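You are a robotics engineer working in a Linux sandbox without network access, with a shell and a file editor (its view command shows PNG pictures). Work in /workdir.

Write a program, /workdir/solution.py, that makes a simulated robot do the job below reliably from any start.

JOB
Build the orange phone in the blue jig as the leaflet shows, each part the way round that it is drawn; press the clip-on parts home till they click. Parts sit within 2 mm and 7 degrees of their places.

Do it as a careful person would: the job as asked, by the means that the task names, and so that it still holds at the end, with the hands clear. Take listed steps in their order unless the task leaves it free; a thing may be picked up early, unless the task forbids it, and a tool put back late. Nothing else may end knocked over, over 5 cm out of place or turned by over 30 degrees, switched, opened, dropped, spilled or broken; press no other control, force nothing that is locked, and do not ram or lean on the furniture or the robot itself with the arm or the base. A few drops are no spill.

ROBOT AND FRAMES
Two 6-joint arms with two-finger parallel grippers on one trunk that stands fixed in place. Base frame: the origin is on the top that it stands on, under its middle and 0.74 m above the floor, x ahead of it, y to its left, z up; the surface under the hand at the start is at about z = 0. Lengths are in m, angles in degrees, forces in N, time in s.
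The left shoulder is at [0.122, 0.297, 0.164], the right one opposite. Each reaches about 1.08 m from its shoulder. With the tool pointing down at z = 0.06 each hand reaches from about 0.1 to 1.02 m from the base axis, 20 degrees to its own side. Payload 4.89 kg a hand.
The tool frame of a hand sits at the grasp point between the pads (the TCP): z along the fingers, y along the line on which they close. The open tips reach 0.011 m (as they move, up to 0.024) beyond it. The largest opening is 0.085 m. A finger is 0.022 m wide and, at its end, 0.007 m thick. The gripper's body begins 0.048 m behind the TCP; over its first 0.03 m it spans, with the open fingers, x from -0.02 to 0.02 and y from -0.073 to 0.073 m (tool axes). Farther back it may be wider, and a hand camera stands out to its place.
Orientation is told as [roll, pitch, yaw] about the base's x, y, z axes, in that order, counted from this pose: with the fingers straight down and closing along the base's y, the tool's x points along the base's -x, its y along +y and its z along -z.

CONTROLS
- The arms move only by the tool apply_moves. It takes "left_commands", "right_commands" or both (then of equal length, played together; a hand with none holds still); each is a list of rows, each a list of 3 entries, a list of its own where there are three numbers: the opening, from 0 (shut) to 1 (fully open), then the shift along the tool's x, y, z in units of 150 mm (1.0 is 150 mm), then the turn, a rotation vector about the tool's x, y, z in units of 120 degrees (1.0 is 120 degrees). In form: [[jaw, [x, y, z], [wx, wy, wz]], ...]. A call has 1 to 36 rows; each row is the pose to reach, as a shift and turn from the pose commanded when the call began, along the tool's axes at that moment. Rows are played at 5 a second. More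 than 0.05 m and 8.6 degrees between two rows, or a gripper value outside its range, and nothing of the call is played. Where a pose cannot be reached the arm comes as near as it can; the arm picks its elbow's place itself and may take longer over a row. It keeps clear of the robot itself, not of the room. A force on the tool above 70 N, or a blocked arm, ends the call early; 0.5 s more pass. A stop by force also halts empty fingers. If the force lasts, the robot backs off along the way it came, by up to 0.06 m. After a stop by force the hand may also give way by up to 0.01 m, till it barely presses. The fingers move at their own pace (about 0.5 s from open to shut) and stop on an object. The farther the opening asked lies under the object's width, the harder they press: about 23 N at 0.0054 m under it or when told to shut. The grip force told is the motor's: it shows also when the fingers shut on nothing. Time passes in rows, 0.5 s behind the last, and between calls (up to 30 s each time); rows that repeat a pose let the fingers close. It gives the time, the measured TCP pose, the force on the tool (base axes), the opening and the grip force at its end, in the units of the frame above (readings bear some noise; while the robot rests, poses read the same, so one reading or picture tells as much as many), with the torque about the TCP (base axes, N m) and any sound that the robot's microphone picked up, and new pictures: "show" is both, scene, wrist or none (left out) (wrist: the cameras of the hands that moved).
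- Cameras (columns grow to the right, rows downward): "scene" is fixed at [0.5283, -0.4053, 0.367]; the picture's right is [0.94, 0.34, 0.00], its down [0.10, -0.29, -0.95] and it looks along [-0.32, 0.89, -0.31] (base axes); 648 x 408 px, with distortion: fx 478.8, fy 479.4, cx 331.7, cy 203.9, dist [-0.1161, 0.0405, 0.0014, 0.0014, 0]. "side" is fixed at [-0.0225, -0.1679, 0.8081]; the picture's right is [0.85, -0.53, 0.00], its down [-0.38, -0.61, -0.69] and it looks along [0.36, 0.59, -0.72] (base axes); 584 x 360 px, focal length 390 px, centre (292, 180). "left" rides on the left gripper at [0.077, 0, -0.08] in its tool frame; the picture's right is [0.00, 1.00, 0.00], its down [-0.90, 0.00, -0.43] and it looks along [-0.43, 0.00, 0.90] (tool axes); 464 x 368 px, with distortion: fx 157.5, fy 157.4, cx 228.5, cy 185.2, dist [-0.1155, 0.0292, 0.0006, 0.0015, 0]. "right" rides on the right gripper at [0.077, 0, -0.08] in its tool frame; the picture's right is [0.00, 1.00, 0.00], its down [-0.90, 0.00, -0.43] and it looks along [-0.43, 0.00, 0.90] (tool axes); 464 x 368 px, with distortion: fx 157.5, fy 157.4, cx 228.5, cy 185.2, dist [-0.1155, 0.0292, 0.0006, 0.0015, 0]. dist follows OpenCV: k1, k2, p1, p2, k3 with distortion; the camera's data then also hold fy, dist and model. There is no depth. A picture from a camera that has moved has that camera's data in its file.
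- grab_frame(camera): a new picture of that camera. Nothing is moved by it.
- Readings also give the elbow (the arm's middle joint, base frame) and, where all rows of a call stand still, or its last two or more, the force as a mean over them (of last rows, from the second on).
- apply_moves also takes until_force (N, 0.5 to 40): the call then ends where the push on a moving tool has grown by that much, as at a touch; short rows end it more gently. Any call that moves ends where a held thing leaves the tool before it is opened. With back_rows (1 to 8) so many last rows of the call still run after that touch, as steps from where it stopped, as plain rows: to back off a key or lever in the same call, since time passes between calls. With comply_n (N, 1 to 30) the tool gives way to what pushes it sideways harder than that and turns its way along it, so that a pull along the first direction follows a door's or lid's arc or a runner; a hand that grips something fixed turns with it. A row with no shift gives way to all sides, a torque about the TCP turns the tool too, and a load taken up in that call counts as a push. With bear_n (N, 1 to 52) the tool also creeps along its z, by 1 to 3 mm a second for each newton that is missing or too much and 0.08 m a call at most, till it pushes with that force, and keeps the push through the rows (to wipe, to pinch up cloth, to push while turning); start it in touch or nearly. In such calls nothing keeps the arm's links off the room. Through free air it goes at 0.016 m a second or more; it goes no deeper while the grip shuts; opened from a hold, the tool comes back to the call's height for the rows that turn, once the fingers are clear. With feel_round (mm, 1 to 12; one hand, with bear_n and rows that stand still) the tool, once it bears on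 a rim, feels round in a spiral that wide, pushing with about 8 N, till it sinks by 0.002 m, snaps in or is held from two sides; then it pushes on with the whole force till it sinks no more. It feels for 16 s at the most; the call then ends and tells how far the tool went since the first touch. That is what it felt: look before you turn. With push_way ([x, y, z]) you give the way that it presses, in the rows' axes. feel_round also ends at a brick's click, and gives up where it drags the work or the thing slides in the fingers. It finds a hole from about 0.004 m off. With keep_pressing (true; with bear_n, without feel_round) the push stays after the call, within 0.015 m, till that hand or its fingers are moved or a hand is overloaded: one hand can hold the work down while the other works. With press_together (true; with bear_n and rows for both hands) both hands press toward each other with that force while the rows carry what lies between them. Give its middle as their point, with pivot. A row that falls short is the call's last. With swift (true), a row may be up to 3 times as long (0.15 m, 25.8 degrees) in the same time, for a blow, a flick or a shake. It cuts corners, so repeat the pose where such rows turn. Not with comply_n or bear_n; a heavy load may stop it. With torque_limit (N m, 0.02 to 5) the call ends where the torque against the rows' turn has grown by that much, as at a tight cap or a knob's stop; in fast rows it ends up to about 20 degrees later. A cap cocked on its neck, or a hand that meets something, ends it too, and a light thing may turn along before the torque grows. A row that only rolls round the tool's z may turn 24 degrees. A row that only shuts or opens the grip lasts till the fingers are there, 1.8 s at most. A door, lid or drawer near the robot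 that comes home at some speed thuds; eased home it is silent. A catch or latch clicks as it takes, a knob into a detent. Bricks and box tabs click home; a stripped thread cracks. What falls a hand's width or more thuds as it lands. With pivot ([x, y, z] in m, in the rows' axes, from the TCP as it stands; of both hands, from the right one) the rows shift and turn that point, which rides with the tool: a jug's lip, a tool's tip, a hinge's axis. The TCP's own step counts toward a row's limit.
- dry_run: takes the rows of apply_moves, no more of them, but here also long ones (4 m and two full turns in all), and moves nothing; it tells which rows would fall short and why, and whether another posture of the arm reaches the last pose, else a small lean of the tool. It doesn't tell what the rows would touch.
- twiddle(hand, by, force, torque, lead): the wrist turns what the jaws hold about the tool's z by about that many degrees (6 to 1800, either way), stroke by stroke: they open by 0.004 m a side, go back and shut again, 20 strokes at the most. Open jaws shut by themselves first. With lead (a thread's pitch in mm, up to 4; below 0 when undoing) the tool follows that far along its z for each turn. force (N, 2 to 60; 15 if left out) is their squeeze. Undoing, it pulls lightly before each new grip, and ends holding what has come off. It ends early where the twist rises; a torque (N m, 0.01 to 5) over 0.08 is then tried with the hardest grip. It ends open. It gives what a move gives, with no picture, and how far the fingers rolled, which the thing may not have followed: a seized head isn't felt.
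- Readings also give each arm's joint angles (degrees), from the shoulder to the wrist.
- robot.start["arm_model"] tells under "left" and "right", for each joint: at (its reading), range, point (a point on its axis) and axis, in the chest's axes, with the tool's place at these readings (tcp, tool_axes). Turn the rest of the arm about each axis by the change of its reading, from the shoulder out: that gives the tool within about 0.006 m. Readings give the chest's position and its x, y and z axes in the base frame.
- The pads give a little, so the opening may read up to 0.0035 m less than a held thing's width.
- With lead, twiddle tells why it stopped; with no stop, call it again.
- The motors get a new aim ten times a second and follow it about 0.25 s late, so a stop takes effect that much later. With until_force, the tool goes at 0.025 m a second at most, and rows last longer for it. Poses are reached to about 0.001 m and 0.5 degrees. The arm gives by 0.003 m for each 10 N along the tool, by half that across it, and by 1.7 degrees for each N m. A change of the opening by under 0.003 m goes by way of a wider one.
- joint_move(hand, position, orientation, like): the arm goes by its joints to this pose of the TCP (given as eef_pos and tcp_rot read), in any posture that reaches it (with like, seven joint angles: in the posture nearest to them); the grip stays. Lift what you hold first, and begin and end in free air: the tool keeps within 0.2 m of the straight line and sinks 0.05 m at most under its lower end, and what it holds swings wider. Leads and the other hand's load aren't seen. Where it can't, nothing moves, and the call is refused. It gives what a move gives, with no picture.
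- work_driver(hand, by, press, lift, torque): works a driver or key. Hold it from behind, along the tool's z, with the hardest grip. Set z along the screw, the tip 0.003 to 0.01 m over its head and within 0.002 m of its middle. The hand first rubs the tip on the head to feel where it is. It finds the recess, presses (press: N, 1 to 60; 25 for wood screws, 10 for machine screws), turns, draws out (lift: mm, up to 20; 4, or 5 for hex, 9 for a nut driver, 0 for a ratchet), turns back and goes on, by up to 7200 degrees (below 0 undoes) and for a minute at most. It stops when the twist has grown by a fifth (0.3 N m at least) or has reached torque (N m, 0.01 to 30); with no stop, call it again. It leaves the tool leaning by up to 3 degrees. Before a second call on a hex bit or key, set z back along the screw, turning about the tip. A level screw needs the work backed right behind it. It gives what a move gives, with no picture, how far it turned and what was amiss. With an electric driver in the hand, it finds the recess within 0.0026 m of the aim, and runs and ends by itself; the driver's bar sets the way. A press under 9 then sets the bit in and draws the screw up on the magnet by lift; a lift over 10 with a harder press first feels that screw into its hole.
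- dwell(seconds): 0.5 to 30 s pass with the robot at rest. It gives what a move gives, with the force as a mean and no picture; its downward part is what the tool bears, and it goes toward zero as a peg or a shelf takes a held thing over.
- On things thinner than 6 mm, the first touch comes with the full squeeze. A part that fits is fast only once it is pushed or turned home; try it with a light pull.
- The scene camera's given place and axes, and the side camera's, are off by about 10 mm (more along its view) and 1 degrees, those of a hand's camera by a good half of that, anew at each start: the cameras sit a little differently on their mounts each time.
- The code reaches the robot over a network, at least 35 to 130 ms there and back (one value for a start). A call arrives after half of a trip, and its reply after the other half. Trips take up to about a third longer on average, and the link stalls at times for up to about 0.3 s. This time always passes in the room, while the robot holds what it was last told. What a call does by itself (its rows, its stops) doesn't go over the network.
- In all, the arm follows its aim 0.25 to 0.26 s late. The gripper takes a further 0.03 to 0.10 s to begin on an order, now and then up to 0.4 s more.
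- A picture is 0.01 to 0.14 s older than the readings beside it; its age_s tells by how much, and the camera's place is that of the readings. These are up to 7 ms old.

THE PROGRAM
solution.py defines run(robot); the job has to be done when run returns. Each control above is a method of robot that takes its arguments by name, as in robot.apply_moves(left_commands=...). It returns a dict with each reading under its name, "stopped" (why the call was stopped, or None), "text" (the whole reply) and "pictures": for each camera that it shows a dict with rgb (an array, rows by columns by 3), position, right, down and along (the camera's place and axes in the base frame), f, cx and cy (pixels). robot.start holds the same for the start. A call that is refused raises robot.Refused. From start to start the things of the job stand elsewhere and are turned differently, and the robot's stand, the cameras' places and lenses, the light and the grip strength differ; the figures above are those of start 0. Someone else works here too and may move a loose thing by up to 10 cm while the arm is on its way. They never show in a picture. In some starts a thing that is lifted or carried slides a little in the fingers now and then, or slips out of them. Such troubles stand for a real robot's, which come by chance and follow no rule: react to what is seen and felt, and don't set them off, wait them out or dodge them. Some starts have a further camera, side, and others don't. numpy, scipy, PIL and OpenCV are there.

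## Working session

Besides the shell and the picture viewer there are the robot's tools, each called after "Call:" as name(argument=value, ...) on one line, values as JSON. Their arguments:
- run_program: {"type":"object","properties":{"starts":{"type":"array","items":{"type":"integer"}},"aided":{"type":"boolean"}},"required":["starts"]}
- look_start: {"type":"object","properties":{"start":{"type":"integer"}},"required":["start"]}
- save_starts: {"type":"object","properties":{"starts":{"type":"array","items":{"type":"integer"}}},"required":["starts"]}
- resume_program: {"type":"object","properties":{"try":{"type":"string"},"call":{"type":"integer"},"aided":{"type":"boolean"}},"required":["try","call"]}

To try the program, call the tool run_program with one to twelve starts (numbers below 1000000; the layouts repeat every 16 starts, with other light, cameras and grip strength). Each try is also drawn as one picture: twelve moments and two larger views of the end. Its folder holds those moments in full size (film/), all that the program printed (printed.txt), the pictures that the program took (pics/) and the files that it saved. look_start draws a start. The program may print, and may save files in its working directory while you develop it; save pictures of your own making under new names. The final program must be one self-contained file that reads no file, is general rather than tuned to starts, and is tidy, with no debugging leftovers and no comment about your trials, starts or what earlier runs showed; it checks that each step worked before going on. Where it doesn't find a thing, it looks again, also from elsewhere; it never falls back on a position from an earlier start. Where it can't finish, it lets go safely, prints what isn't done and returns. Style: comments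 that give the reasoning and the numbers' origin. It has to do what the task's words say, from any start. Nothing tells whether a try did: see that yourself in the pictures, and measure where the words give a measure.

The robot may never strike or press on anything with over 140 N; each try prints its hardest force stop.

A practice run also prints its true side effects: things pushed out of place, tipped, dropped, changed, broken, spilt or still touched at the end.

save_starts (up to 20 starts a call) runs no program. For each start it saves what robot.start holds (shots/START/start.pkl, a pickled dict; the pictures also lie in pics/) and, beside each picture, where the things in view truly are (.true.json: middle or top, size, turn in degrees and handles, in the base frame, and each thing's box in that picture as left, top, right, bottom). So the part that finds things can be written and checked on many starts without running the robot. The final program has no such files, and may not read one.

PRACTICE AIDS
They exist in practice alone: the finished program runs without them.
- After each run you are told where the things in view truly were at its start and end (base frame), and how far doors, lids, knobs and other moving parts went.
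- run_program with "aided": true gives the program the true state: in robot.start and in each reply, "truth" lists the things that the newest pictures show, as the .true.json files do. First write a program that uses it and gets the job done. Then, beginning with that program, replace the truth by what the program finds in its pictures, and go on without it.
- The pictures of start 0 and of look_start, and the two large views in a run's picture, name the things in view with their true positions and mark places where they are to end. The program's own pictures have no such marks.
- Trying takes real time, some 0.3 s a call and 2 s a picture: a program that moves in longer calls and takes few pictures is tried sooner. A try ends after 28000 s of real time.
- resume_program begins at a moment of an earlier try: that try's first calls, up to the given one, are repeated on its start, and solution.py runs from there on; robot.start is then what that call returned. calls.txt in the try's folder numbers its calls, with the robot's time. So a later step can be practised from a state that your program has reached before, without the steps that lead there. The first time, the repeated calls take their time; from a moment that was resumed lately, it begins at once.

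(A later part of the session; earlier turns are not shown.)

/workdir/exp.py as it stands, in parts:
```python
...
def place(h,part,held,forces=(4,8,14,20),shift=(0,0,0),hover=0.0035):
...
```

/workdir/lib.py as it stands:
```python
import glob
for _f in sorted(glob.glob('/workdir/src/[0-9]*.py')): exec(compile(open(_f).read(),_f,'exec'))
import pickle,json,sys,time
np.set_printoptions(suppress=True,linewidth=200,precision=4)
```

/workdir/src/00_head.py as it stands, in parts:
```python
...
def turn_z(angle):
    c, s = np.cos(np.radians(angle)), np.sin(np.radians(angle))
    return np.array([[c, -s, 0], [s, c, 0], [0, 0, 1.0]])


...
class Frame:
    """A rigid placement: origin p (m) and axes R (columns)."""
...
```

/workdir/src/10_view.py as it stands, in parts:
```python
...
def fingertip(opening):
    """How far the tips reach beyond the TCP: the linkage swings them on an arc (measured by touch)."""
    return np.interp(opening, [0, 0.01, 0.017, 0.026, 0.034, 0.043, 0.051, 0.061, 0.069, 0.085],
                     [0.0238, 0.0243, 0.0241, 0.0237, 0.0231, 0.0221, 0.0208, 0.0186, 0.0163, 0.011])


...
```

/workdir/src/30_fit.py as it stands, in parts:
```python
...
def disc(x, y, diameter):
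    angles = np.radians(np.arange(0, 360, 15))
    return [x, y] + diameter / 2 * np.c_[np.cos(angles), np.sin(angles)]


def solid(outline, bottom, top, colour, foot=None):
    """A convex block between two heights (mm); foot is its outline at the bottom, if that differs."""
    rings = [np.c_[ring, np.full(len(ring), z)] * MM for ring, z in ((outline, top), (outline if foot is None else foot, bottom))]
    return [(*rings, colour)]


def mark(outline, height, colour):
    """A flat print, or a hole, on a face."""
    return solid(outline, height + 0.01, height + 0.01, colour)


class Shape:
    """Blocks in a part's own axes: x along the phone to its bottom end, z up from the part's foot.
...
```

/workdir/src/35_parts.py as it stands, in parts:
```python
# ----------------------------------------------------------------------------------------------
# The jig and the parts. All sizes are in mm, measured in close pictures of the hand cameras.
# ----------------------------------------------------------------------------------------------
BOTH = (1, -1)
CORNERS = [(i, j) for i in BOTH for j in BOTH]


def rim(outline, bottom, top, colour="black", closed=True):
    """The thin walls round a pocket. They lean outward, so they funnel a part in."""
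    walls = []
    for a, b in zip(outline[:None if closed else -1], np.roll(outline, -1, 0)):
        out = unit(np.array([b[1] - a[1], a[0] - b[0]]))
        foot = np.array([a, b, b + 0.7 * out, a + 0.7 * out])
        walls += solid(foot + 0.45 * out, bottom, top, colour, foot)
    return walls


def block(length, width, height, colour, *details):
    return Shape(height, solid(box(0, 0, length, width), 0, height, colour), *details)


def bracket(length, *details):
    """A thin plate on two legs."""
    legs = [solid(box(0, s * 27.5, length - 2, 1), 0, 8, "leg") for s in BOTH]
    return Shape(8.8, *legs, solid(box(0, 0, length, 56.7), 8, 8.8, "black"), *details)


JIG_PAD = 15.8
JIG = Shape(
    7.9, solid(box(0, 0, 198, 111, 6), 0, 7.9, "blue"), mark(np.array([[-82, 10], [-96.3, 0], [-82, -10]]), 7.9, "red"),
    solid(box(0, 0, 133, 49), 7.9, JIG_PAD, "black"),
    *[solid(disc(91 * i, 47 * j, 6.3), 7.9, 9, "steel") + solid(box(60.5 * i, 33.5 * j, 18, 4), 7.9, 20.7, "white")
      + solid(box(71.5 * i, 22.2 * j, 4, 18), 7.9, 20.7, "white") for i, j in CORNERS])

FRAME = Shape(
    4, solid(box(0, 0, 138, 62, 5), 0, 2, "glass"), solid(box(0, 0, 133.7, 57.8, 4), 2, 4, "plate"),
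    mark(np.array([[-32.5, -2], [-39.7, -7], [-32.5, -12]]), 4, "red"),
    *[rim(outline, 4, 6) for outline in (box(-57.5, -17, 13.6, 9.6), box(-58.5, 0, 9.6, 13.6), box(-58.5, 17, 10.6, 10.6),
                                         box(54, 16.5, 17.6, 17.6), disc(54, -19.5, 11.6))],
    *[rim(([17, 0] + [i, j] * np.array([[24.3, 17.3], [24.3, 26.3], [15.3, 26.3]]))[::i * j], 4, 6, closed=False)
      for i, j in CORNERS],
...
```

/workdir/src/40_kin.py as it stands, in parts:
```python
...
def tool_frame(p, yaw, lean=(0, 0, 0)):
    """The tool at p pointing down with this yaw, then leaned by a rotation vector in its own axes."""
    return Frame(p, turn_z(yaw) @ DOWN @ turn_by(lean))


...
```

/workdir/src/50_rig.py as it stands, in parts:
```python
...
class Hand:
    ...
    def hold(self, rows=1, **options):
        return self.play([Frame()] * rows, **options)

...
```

View /workdir/v/a.png

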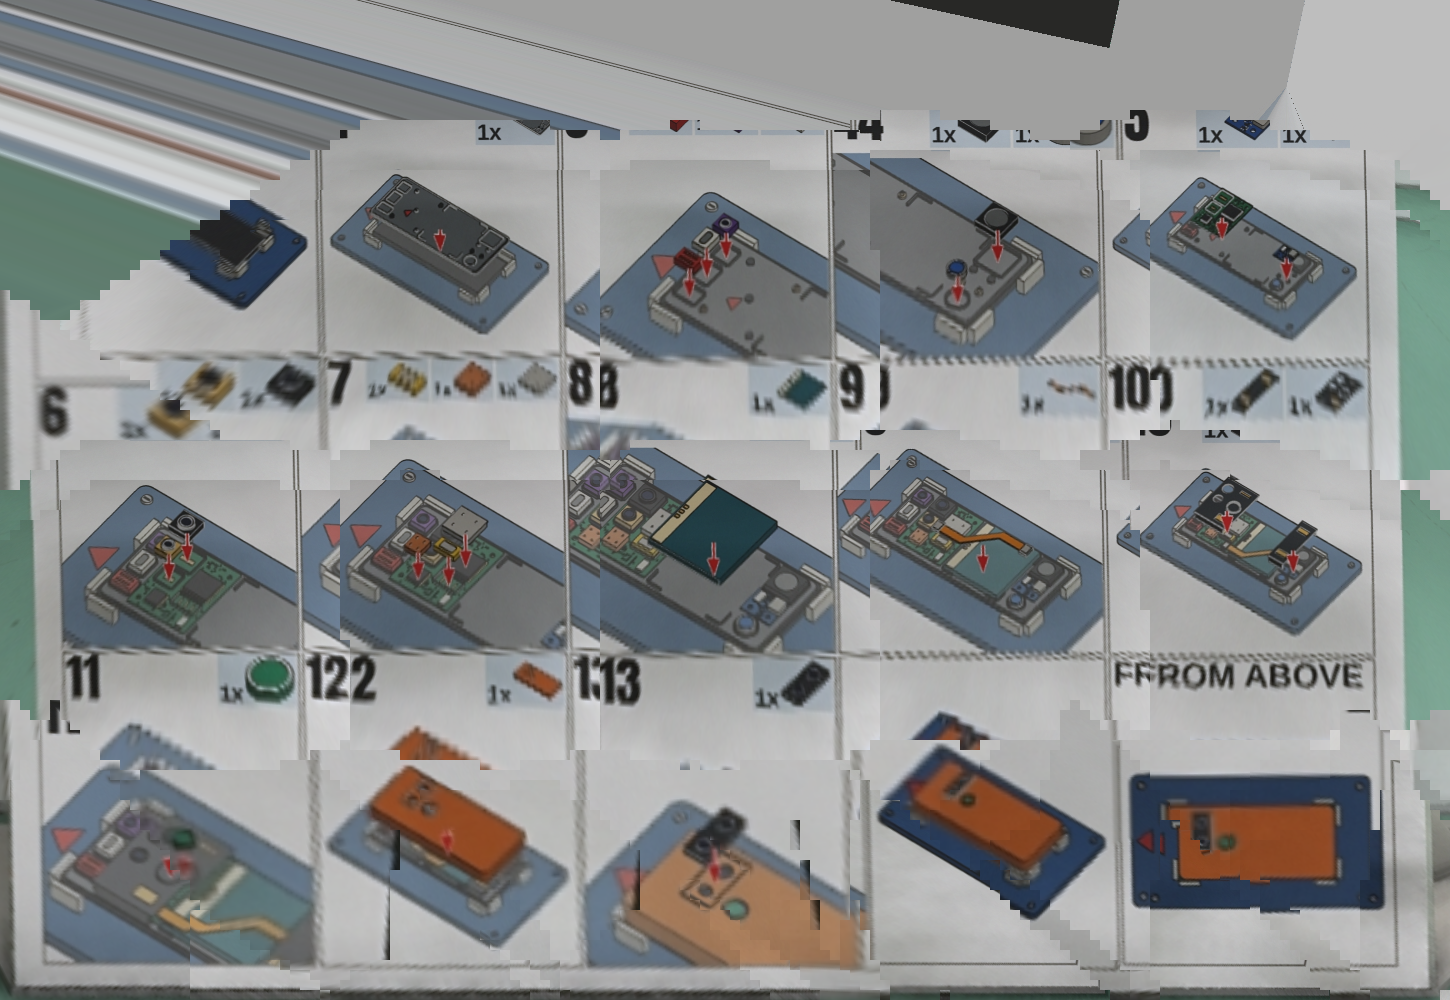

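```bash
cd /workdir; python3 - <<'E'
s=open('src/35_parts.py').read()
s=s[:s.index('FRAME = Shape(')]+'''PLATE, POSTS, BOARD = 3.3, 4.5, 5.7         # heights of the frame's floor, its posts and the boards' faces
FRAME = Shape(
    PLATE, solid(box(0, 0, 138, 62, 5), 0, 1.6, "glass"), solid(box(0, 0, 133.7, 57.8, 4), 1.6, PLATE, "plate"),
    mark(np.array([[-32.5, -2], [-39.7, -7], [-32.5, -12]]), PLATE, "red"),
    *[rim(outline, PLATE, 5.3) for outline in (box(-57.5, -17, 13.6, 9.6), box(-58.5, 0, 9.6, 13.6), box(-58.5, 17, 10.6, 10.6),
                                               box(54, 16.5, 17.6, 17.6), disc(54, -19.5, 11.6))],
    *[rim(([17, 0] + [i, j] * np.array([[24.3, 17.3], [24.3, 26.3], [15.3, 26.3]]))[::i * j], PLATE, 5.3, closed=False)
      for i, j in CORNERS],
    *[solid(disc(x, y, 4.6), PLATE, POSTS, "post") for x, y in ((-45, 21), (-29.5, 0), (-14, -21), (48, 3), (60, 3))],
    *[solid(disc(x, y, 4.6), PLATE, POSTS, "gold") + solid(disc(x, y, 0.8), POSTS, 7.5, "gold", disc(x, y, 2))
      for x, y in ((-45, -21), (-14, 21), (48, -8), (60, -8))])

MAIN_BOARD = block(
    38.6, 52.8, 1.2, "board", *[mark(disc(15.3 * s, 20.7 * s, 2.7), 1.2, "hole") for s in BOTH],
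    rim(box(-10.5, 16.5, 14.4, 14.4), 1.2, 3), rim(box(-10.5, 0, 11.4, 11.4), 1.2, 3),
    rim(box(8.5, -9.5, 14.2, 8.2), 1.2, 3, "steel"), solid(box(14.5, -21, 4, 8), 1.2, 2.5, "white"),
    *[mark(outline, 1.2, "gold") for outline in (box(-10.5, 16.5, 9, 3), box(-10.5, 0, 6, 3), box(8, 6.5, 18, 18),
                                                 box(-7.5, -16, 10, 12), *[box(x, -9.5, 1.2, 5) for x in (4.5, 8.5, 12.5)])],
    solid(box(8, 6.5, 16, 16), 1.2, 3, "black"), solid(box(-7.5, -16, 8, 10), 1.2, 3, "black"))

PORT_BOARD = block(
    19.8, 17.6, 1.2, "navy", *[mark(disc(6 * s, -5, 2.8), 1.2, "hole") for s in BOTH],
    solid(box(-5.5, 3.1, 4, 8), 1.2, 2.5, "white"), solid(box(6.3, 3.1, 7.1, 8.6), 1.2, 4.3, "steel"))

LINK_STRIP = Shape(
    1.7, solid(np.array([[-10, -14.1], [10, 7.1], [10, 14.1], [-10, -7.1]]), 1, 1.7, "orange"),
    *[solid(box(20 * s, 10.6 * s, 20.3, 7), 1, 1.7, "orange") + solid(box(31.75 * s, 10.6 * s, 6, 9), 0, 2.2, "black")
      + mark(box(31.75 * s, 10.6 * s, 5, 7.4), 2.2, "steel") for s in BOTH])

BACK_COVER = Shape(
    13.5, solid(box(0, 0, 138, 62, 5), 0, 13.5, "orange"), rim(box(-40, 8.25, 15.3, 33.4), 13.5, 14.9, "rust"),
    *[mark(disc(x, y, diameter), 13.5, "hole") for x, y, diameter in ((-40, 16.5, 9.8), (-40, 0, 8.6), (-20.5, 0, 13.8))])


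class Part:
    """A part and its place in the phone.

    place: x, y and the foot's height in the frame's axes. symmetry: the turn (degrees) after which it
    looks the same, 0 if round. sides: length, width and top of the faces that the pads can hold.
    presses: the spots (x, y, height) on which it is pressed home.
    """

    def __init__(self, name, shape, place, symmetry, sides, presses=None):
        self.name, self.shape, self.symmetry = name, shape, symmetry
        self.place = Frame(np.array(place) * MM)
        self.sides = np.array(sides) * MM
        self.presses = np.array(presses) * MM if presses else np.array([[0, 0, shape.points[:, 2].max()]])


def shield(length, width, colour, hole_x, hole_y):
    return block(length, width, 3.9, colour, *[mark(disc(hole_x * i, hole_y * j, 1.15), 3.9, "black") for i, j in CORNERS])


PARTS = [
    Part("phone frame", FRAME, (0, 0, 0), 360, (138, 62, 1.6), [(10, 0, PLATE)]),
    Part("earpiece", block(8.6, 12.6, 5, "white", mark(box(0, 0, 4, 9, 1.7), 5, "grey")),
         (-58.5, 0, PLATE), 180, (8.6, 12.6, 5)),
    Part("selfie camera", block(9.6, 9.6, 4.7, "purple", solid(disc(0, 0, 6.5), 4.7, 4.9, "black")),
         (-58.5, 17, PLATE), 90, (9.6, 9.6, 4.7)),
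    Part("headphone jack", block(12.6, 8.6, 5, "red", *[mark(box(0, 2 * s, 9, 1.1), 5, "gold") for s in BOTH]),
         (-57.5, -17, PLATE), 180, (12.6, 8.6, 5)),
    Part("vibration motor", Shape(4, solid(disc(0, 0, 10.6), 0, 4, "steel"), mark(disc(0, 0, 8.4), 4, "azure")),
         (54, -19.5, PLATE), 0, (10.6, 10.6, 4)),
    Part("loudspeaker", block(16.6, 16.6, 5, "black", mark(disc(0, 0, 13), 5, "grey")),
         (54, 16.5, PLATE), 90, (16.6, 16.6, 5)),
    Part("main board", MAIN_BOARD, (-29.5, 0, POSTS), 360, (38.6, 52.8, 1.1), [(4, 0, 3)]),
    Part("port board", PORT_BOARD, (54, -3, POSTS), 360, (19.8, 17.6, 1.2), [(5, 3, 4.3)]),
    Part("wide camera", block(10.6, 10.6, 4.3, "brass", solid(disc(0, 0, 7.7), 4.3, 5.8, "black")),
         (-40, 0, BOARD), 90, (10.6, 10.6, 4.2)),
    Part("main camera", block(13.6, 13.6, 4.2, "black", solid(disc(0, 0, 9.4), 4.2, 5.7, "ring"), mark(disc(0, 0, 6.6), 5.7, "lens")),
         (-40, 16.5, BOARD), 90, (13.6, 13.6, 4.2)),
    Part("square shield", shield(17.7, 17.7, "steel", 4.5, 4.5), (-21.5, 6.5, BOARD), 90, (17.7, 17.7, 3.9)),
    Part("card reader", block(13.8, 7.9, 3.8, "yellow", mark(box(0, 0, 9, 4.9), 3.8, "steel")),
         (-21, -9.5, BOARD), 180, (13.8, 7.9, 3.8)),
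    Part("copper shield", shield(9.8, 11.8, "copper", 2.5, 3), (-37, -16, BOARD), 180, (9.8, 11.8, 3.9)),
    Part("battery", block(47.4, 51.6, 5.3, "teal", mark(box(-19.6, 0, 7.1, 50.6), 5.3, "cream")),
         (17, 0, PLATE), 360, (47.4, 51.6, 5.3)),
    Part("link strip", LINK_STRIP, (16.75, -10.5, 7.6), 180, (69.5, 99, 2), [(31.75 * s, 10.6 * s, 2.2) for s in BOTH]),
    Part("large bracket", bracket(38.7, mark(disc(-10.5, 16.5, 11.8), 8.8, "hole"), mark(disc(-10.5, 0, 10), 8.8, "hole"),
                                  mark(box(8, 21, 12, 3), 8.8, "gold"), mark(box(8, -19, 12, 8), 8.8, "gold"),
                                  rim(disc(8.9, 0, 12.5), 8.8, 10.3, "ring")),
         (-29.5, 0, PLATE), 360, (38.7, 56.7, 8.8), [(4, 0, 10.3)]),
    Part("small bracket", bracket(18.8, *[mark(box(0, 18 * s, 12, 6), 8.8, "gold") for s in BOTH]),
         (54, 0, PLATE), 180, (18.8, 56.7, 8.8)),
    Part("fingerprint reader", Shape(3.9, solid(disc(0, 0, 11.7), 0, 3.9, "green"), mark(disc(0, 0, 11.7), 3.9, "steel"),
                                     mark(disc(0, 0, 9.4), 3.91, "green")),
         (-20.6, 0, PLATE + 8.8), 0, (11.7, 11.7, 3.9)),
    Part("back cover", BACK_COVER, (0, 0, 1.6), 360, (138, 62, 13.5), [(0, 0, 13.5)]),
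    Part("camera cover", Shape(3.9, solid(box(0, 0, 14.5, 32.6, 2), 0, 3.9, "black"),
                               *[mark(disc(0, 8.2 * s, 10), 3.9, "ring") + mark(disc(0, 8.2 * s, 7.1), 3.91, "lens") for s in BOTH]),
         (-40, 8.25, 15.1), 180, (14.5, 32.6, 3.9)),
]
'''
open('src/35_parts.py','w').write(s)
open('src/60_grips.py','w').write('''

# ----------------------------------------------------------------------------------------------
# Where the fingers can go
# ----------------------------------------------------------------------------------------------
FINGER_HALF_WIDTH, FINGER_THICKNESS = 0.011, 0.007
LEANS = (0, 12, -12, 22, -22, 32, -32)      # leaning about the closing line keeps the wrist off bases and walls
LEAST_DEPTH = 0.0027                        # with under 2 mm of a side between them, the tips ride over its top


def nip_frame(point, closing, lean, opening):
    """The tool that closes along this direction (degrees), with the fingertips' lowest edge at the point.

    Upright, that is the middle of their ends; leaned, it is their lower corner.
    """
    return tool_frame(point, closing - 90, (0, lean, 0)) @ Frame([FINGER_HALF_WIDTH * np.sign(lean), 0, -fingertip(opening)])


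def finger_points(opening, play):
    """Points (tool axes) on the ends and narrow faces of the fingers, which may open by play a side."""
    edge = FINGER_HALF_WIDTH + 0.5 * MM
    outline = [(x, 0) for x in np.linspace(-edge, edge, 33)] + [(s * edge, z * MM) for s in BOTH for z in range(1, 12)]
    return np.array([[x, s * y, fingertip(opening) - z] for x, z in outline for s in BOTH
                     for y in opening / 2 + np.linspace(0, FINGER_THICKNESS + play, 12)])


class Relief:
    """Heights of the jig and of what is built in it, in the frame's axes."""

    STEP, SIZE = 0.25 * MM, np.array([900, 560])

    def __init__(self, parts):
        self.heights = np.full(self.SIZE, -JIG_PAD * MM, np.float32)
        placed = [(JIG, Frame([0, 0, -JIG_PAD * MM]))] + [(part.shape, part.place) for part in parts]
        for top in sorted((pose(top) for shape, pose in placed for top, _, _ in shape.solids), key=lambda ring: ring[0, 2]):
            cv2.fillConvexPoly(self.heights, self.cells(top)[:, ::-1], float(top[0, 2]))

    def cells(self, points):
        return np.clip(points[:, :2] / self.STEP + self.SIZE / 2, 0, self.SIZE - 1).round().astype(np.int32)

    def headroom(self, points):
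        return np.min(points[:, 2] - self.heights[tuple(self.cells(points).T)])


class Grip:
    """A way to hold a part: the tool in the part's axes, and how far above its seat (m) the part still
    is when the fingers meet walls or neighbours."""

    def __init__(self, part, relief, closing, lean, along, depth):
        self.width, self.closing, self.lean, self.depth = part.sides[closing // 90 % 2], closing, lean, depth
        # Along the tool's x: the finger's middle, or its low corner 2.5 mm past the part's middle.
        point = turn_z(closing + 90) @ [along - 2.5 * MM * np.sign(lean), 0, part.sides[2] - depth]
        self.tool = nip_frame(point, closing, lean, self.width)
        self.under = depth - part.sides[2]
        self.short = max(0.0, -relief.headroom((part.place @ self.tool)(finger_points(self.width, 1.5 * MM))))
        self.cost = (self.short + 0.04 * abs(along) - 0.2 * min(depth, 5 * MM)) / MM + 0.04 * abs(lean) + 0.4 * bool(lean)


def grips(part, relief):
    """For each direction and lean the grip that lets the part down best."""
    found = []
    for closing in (0, 90, 180, 270):
        # The strip's two plugs lie at opposite ends of the pads, so it can only be held square.
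        square = part.shape is LINK_STRIP
        if part.sides[closing // 90 % 2] < FULL_OPENING - 0.008:
            depths = [LEAST_DEPTH, 3.2 * MM] + [5 * MM] * (part.sides[2] > 8 * MM).item()
            for lean in LEANS[:1] if square else LEANS:
                shifts = (0,) if square else (0, 1.5, -1.5) if lean else range(-8, 9)
                found.append(min((Grip(part, relief, closing, lean, along * MM, depth) for along in shifts for depth in depths),
                                 key=lambda grip: grip.cost))
    return found


def press_tools(part, spot, relief):
    """Tool frames (phone's axes) that put the shut fingertips on a spot of the seated part, clear of
    its neighbours, with a cost each."""
    points, found = finger_points(0.0, 0.5 * MM), []
    for closing in (0, 90, 180, 270):
        for lean in LEANS:
            options = []
            for x in (0,) if lean else (0, 4, -4, 8, -8):
                for y in (0, 2, -2, 4, -4):
                    tool = part.place @ nip_frame(spot + turn_z(closing + 90) @ [x * MM, y * MM, 0], closing, lean, 0.0)
                    short = max(0.0, 0.8 * MM - relief.headroom(tool(points)))
                    options.append((3 * short / MM + 0.05 * np.hypot(x, 2 * y) + 0.02 * abs(lean) + 0.3 * bool(lean), tool))
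            found.append(min(options, key=lambda option: option[0]))
    return found
''')
E
cat > /tmp/a.py <<'E'
import sys; sys.path.insert(0,'/workdir')
from dev import *
for i,part in enumerate(PARTS):
    t0=time.time(); rel=Relief(PARTS[:i]); gs=[g for g in grips(part,rel) if g.closing<180]; gs.sort(key=lambda g:g.cost)
    up=[g for g in gs if g.lean==0]; ln=[g for g in gs if abs(g.lean)==22]
    f=lambda g:'c%d l%d d%.1f s%.1f'%(g.closing,g.lean,g.depth*1e3,g.short*1e3)+('' if g.lean else ' @%s'%(g.tool.p[:2]*1e3).round().astype(int))
    ps=[]
    for sp in part.presses:
        c,t=min(press_tools(part,sp,rel),key=lambda o:o[0]); ps.append('%.1f %s t%.0f'%(c,((t([0,0,fingertip(0)])-part.place(sp))*1e3).round()[:2].astype(int),t.tilt))
    print(part.name[:9].ljust(9),' | '.join(map(f,up)),'||',' | '.join(map(f,ln)),'|| press',ps)
print(time.time()-t0)
E
python3 /tmp/a.py
```

```text
phone fra c90 l0 d3.2 s0.0 @[0 0] || c90 l22 d3.2 s0.0 | c90 l-22 d3.2 s0.0 || press ['0.0 [0 0] t0']
earpiece  c0 l0 d2.7 s0.0 @[0 0] | c90 l0 d2.7 s0.0 @[0 0] || c0 l22 d2.7 s0.0 | c0 l-22 d2.7 s0.0 | c90 l22 d2.7 s0.0 | c90 l-22 d2.7 s0.0 || press ['0.0 [0 0] t0']
selfie ca c0 l0 d2.7 s0.0 @[0 0] | c90 l0 d2.7 s3.0 @[0 0] || c0 l22 d2.7 s0.2 | c0 l-22 d2.7 s0.2 | c90 l22 d2.7 s2.9 | c90 l-22 d2.7 s2.9 || press ['0.0 [0 0] t0']
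headphone c0 l0 d2.7 s1.9 @[0 0] | c90 l0 d2.7 s2.7 @[0 0] || c0 l-22 d2.7 s0.0 | c0 l22 d2.7 s0.0 | c90 l22 d2.7 s2.3 | c90 l-22 d2.7 s2.9 || press ['0.0 [0 0] t0']
vibration c0 l0 d2.7 s0.7 @[ 0 -1] | c90 l0 d2.7 s2.9 @[0 0] || c0 l22 d2.7 s0.9 | c0 l-22 d2.7 s0.9 | c90 l22 d2.7 s0.9 | c90 l-22 d2.7 s0.9 || press ['0.0 [0 0] t0']
loudspeak c0 l0 d2.7 s0.0 @[0 0] | c90 l0 d2.7 s0.0 @[0 0] || c0 l22 d2.7 s0.0 | c0 l-22 d2.7 s0.0 | c90 l22 d2.7 s0.0 | c90 l-22 d2.7 s0.0 || press ['0.0 [0 0] t0']
main boar c90 l0 d2.7 s0.4 @[0 0] | c0 l0 d2.7 s5.4 @[0 0] || c90 l22 d2.7 s0.6 | c90 l-22 d2.7 s0.6 | c0 l22 d2.7 s5.6 | c0 l-22 d2.7 s5.6 || press ['0.0 [0 0] t0']
port boar c0 l0 d2.7 s1.9 @[ 0 -1] | c90 l0 d2.7 s5.3 @[0 0] || c0 l22 d2.7 s0.5 | c0 l-22 d2.7 s0.5 | c90 l22 d2.7 s5.5 | c90 l-22 d2.7 s5.5 || press ['0.0 [0 0] t0']
wide came c0 l0 d2.7 s0.3 @[0 0] | c90 l0 d2.7 s0.3 @[1 0] || c0 l22 d2.7 s0.5 | c0 l-22 d2.7 s0.5 | c90 l22 d2.7 s0.5 | c90 l-22 d2.7 s0.5 || press ['0.0 [0 0] t0']
main came c0 l0 d2.7 s1.0 @[0 2] | c90 l0 d2.7 s4.3 @[0 0] || c0 l22 d2.7 s0.7 | c0 l-22 d2.7 s1.0 | c90 l22 d2.7 s4.2 | c90 l-22 d2.7 s4.2 || press ['0.0 [0 0] t0']
square sh c90 l0 d2.7 s0.6 @[0 0] | c0 l0 d2.7 s4.6 @[0 0] || c90 l22 d2.7 s0.8 | c90 l-22 d2.7 s0.8 | c0 l-22 d2.7 s2.4 | c0 l22 d2.7 s3.3 || press ['0.0 [0 0] t0']
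card read c0 l0 d2.7 s0.7 @[ 0 -8] | c90 l0 d2.7 s2.8 @[0 0] || c0 l22 d2.7 s0.9 | c0 l-22 d2.7 s0.9 | c90 l22 d2.7 s3.0 | c90 l-22 d2.7 s3.0 || press ['0.2 [ 0 -2] t0']
copper sh c0 l0 d2.7 s2.6 @[ 0 -1] | c90 l0 d2.7 s4.6 @[0 0] || c0 l22 d2.7 s0.4 | c0 l-22 d2.7 s0.8 | c90 l22 d2.7 s3.2 | c90 l-22 d2.7 s4.8 || press ['0.2 [ 0 -4] t0']
battery   c90 l0 d3.2 s0.0 @[0 0] | c0 l0 d2.7 s3.7 @[0 0] || c90 l22 d3.2 s0.0 | c90 l-22 d3.2 s0.0 | c0 l22 d2.7 s2.8 | c0 l-22 d2.7 s3.9 || press ['0.0 [0 0] t0']
link stri c0 l0 d2.7 s2.7 @[0 0] ||  || press ['0.0 [0 0] t0', '0.2 [ 0 -2] t0']
large bra c90 l0 d5.0 s0.0 @[0 0] | c0 l0 d3.2 s0.0 @[0 0] || c90 l22 d5.0 s0.0 | c90 l-22 d5.0 s0.0 | c0 l22 d3.2 s0.0 | c0 l-22 d3.2 s0.0 || press ['0.0 [0 0] t0']
small bra c90 l0 d5.0 s0.0 @[0 0] | c0 l0 d2.7 s0.0 @[0 0] || c90 l22 d5.0 s0.0 | c90 l-22 d5.0 s0.0 | c0 l22 d3.2 s0.0 | c0 l-22 d3.2 s0.1 || press ['0.0 [0 0] t0']
fingerpri c0 l0 d2.7 s0.3 @[0 0] | c90 l0 d2.7 s0.3 @[0 0] || c0 l22 d2.7 s0.5 | c0 l-22 d2.7 s0.5 | c90 l22 d2.7 s0.5 | c90 l-22 d2.7 s0.5 || press ['0.0 [0 0] t0']
back cove c90 l0 d5.0 s0.0 @[0 0] || c90 l22 d5.0 s0.0 | c90 l-22 d5.0 s0.0 || press ['0.0 [0 0] t0']
camera co c0 l0 d2.7 s0.2 @[0 0] | c90 l0 d2.7 s0.2 @[0 0] || c0 l22 d2.7 s0.4 | c0 l-22 d2.7 s0.4 | c90 l22 d2.7 s0.4 | c90 l-22 d2.7 s0.4 || press ['0.0 [0 0] t0']
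1.0170464515686035
```

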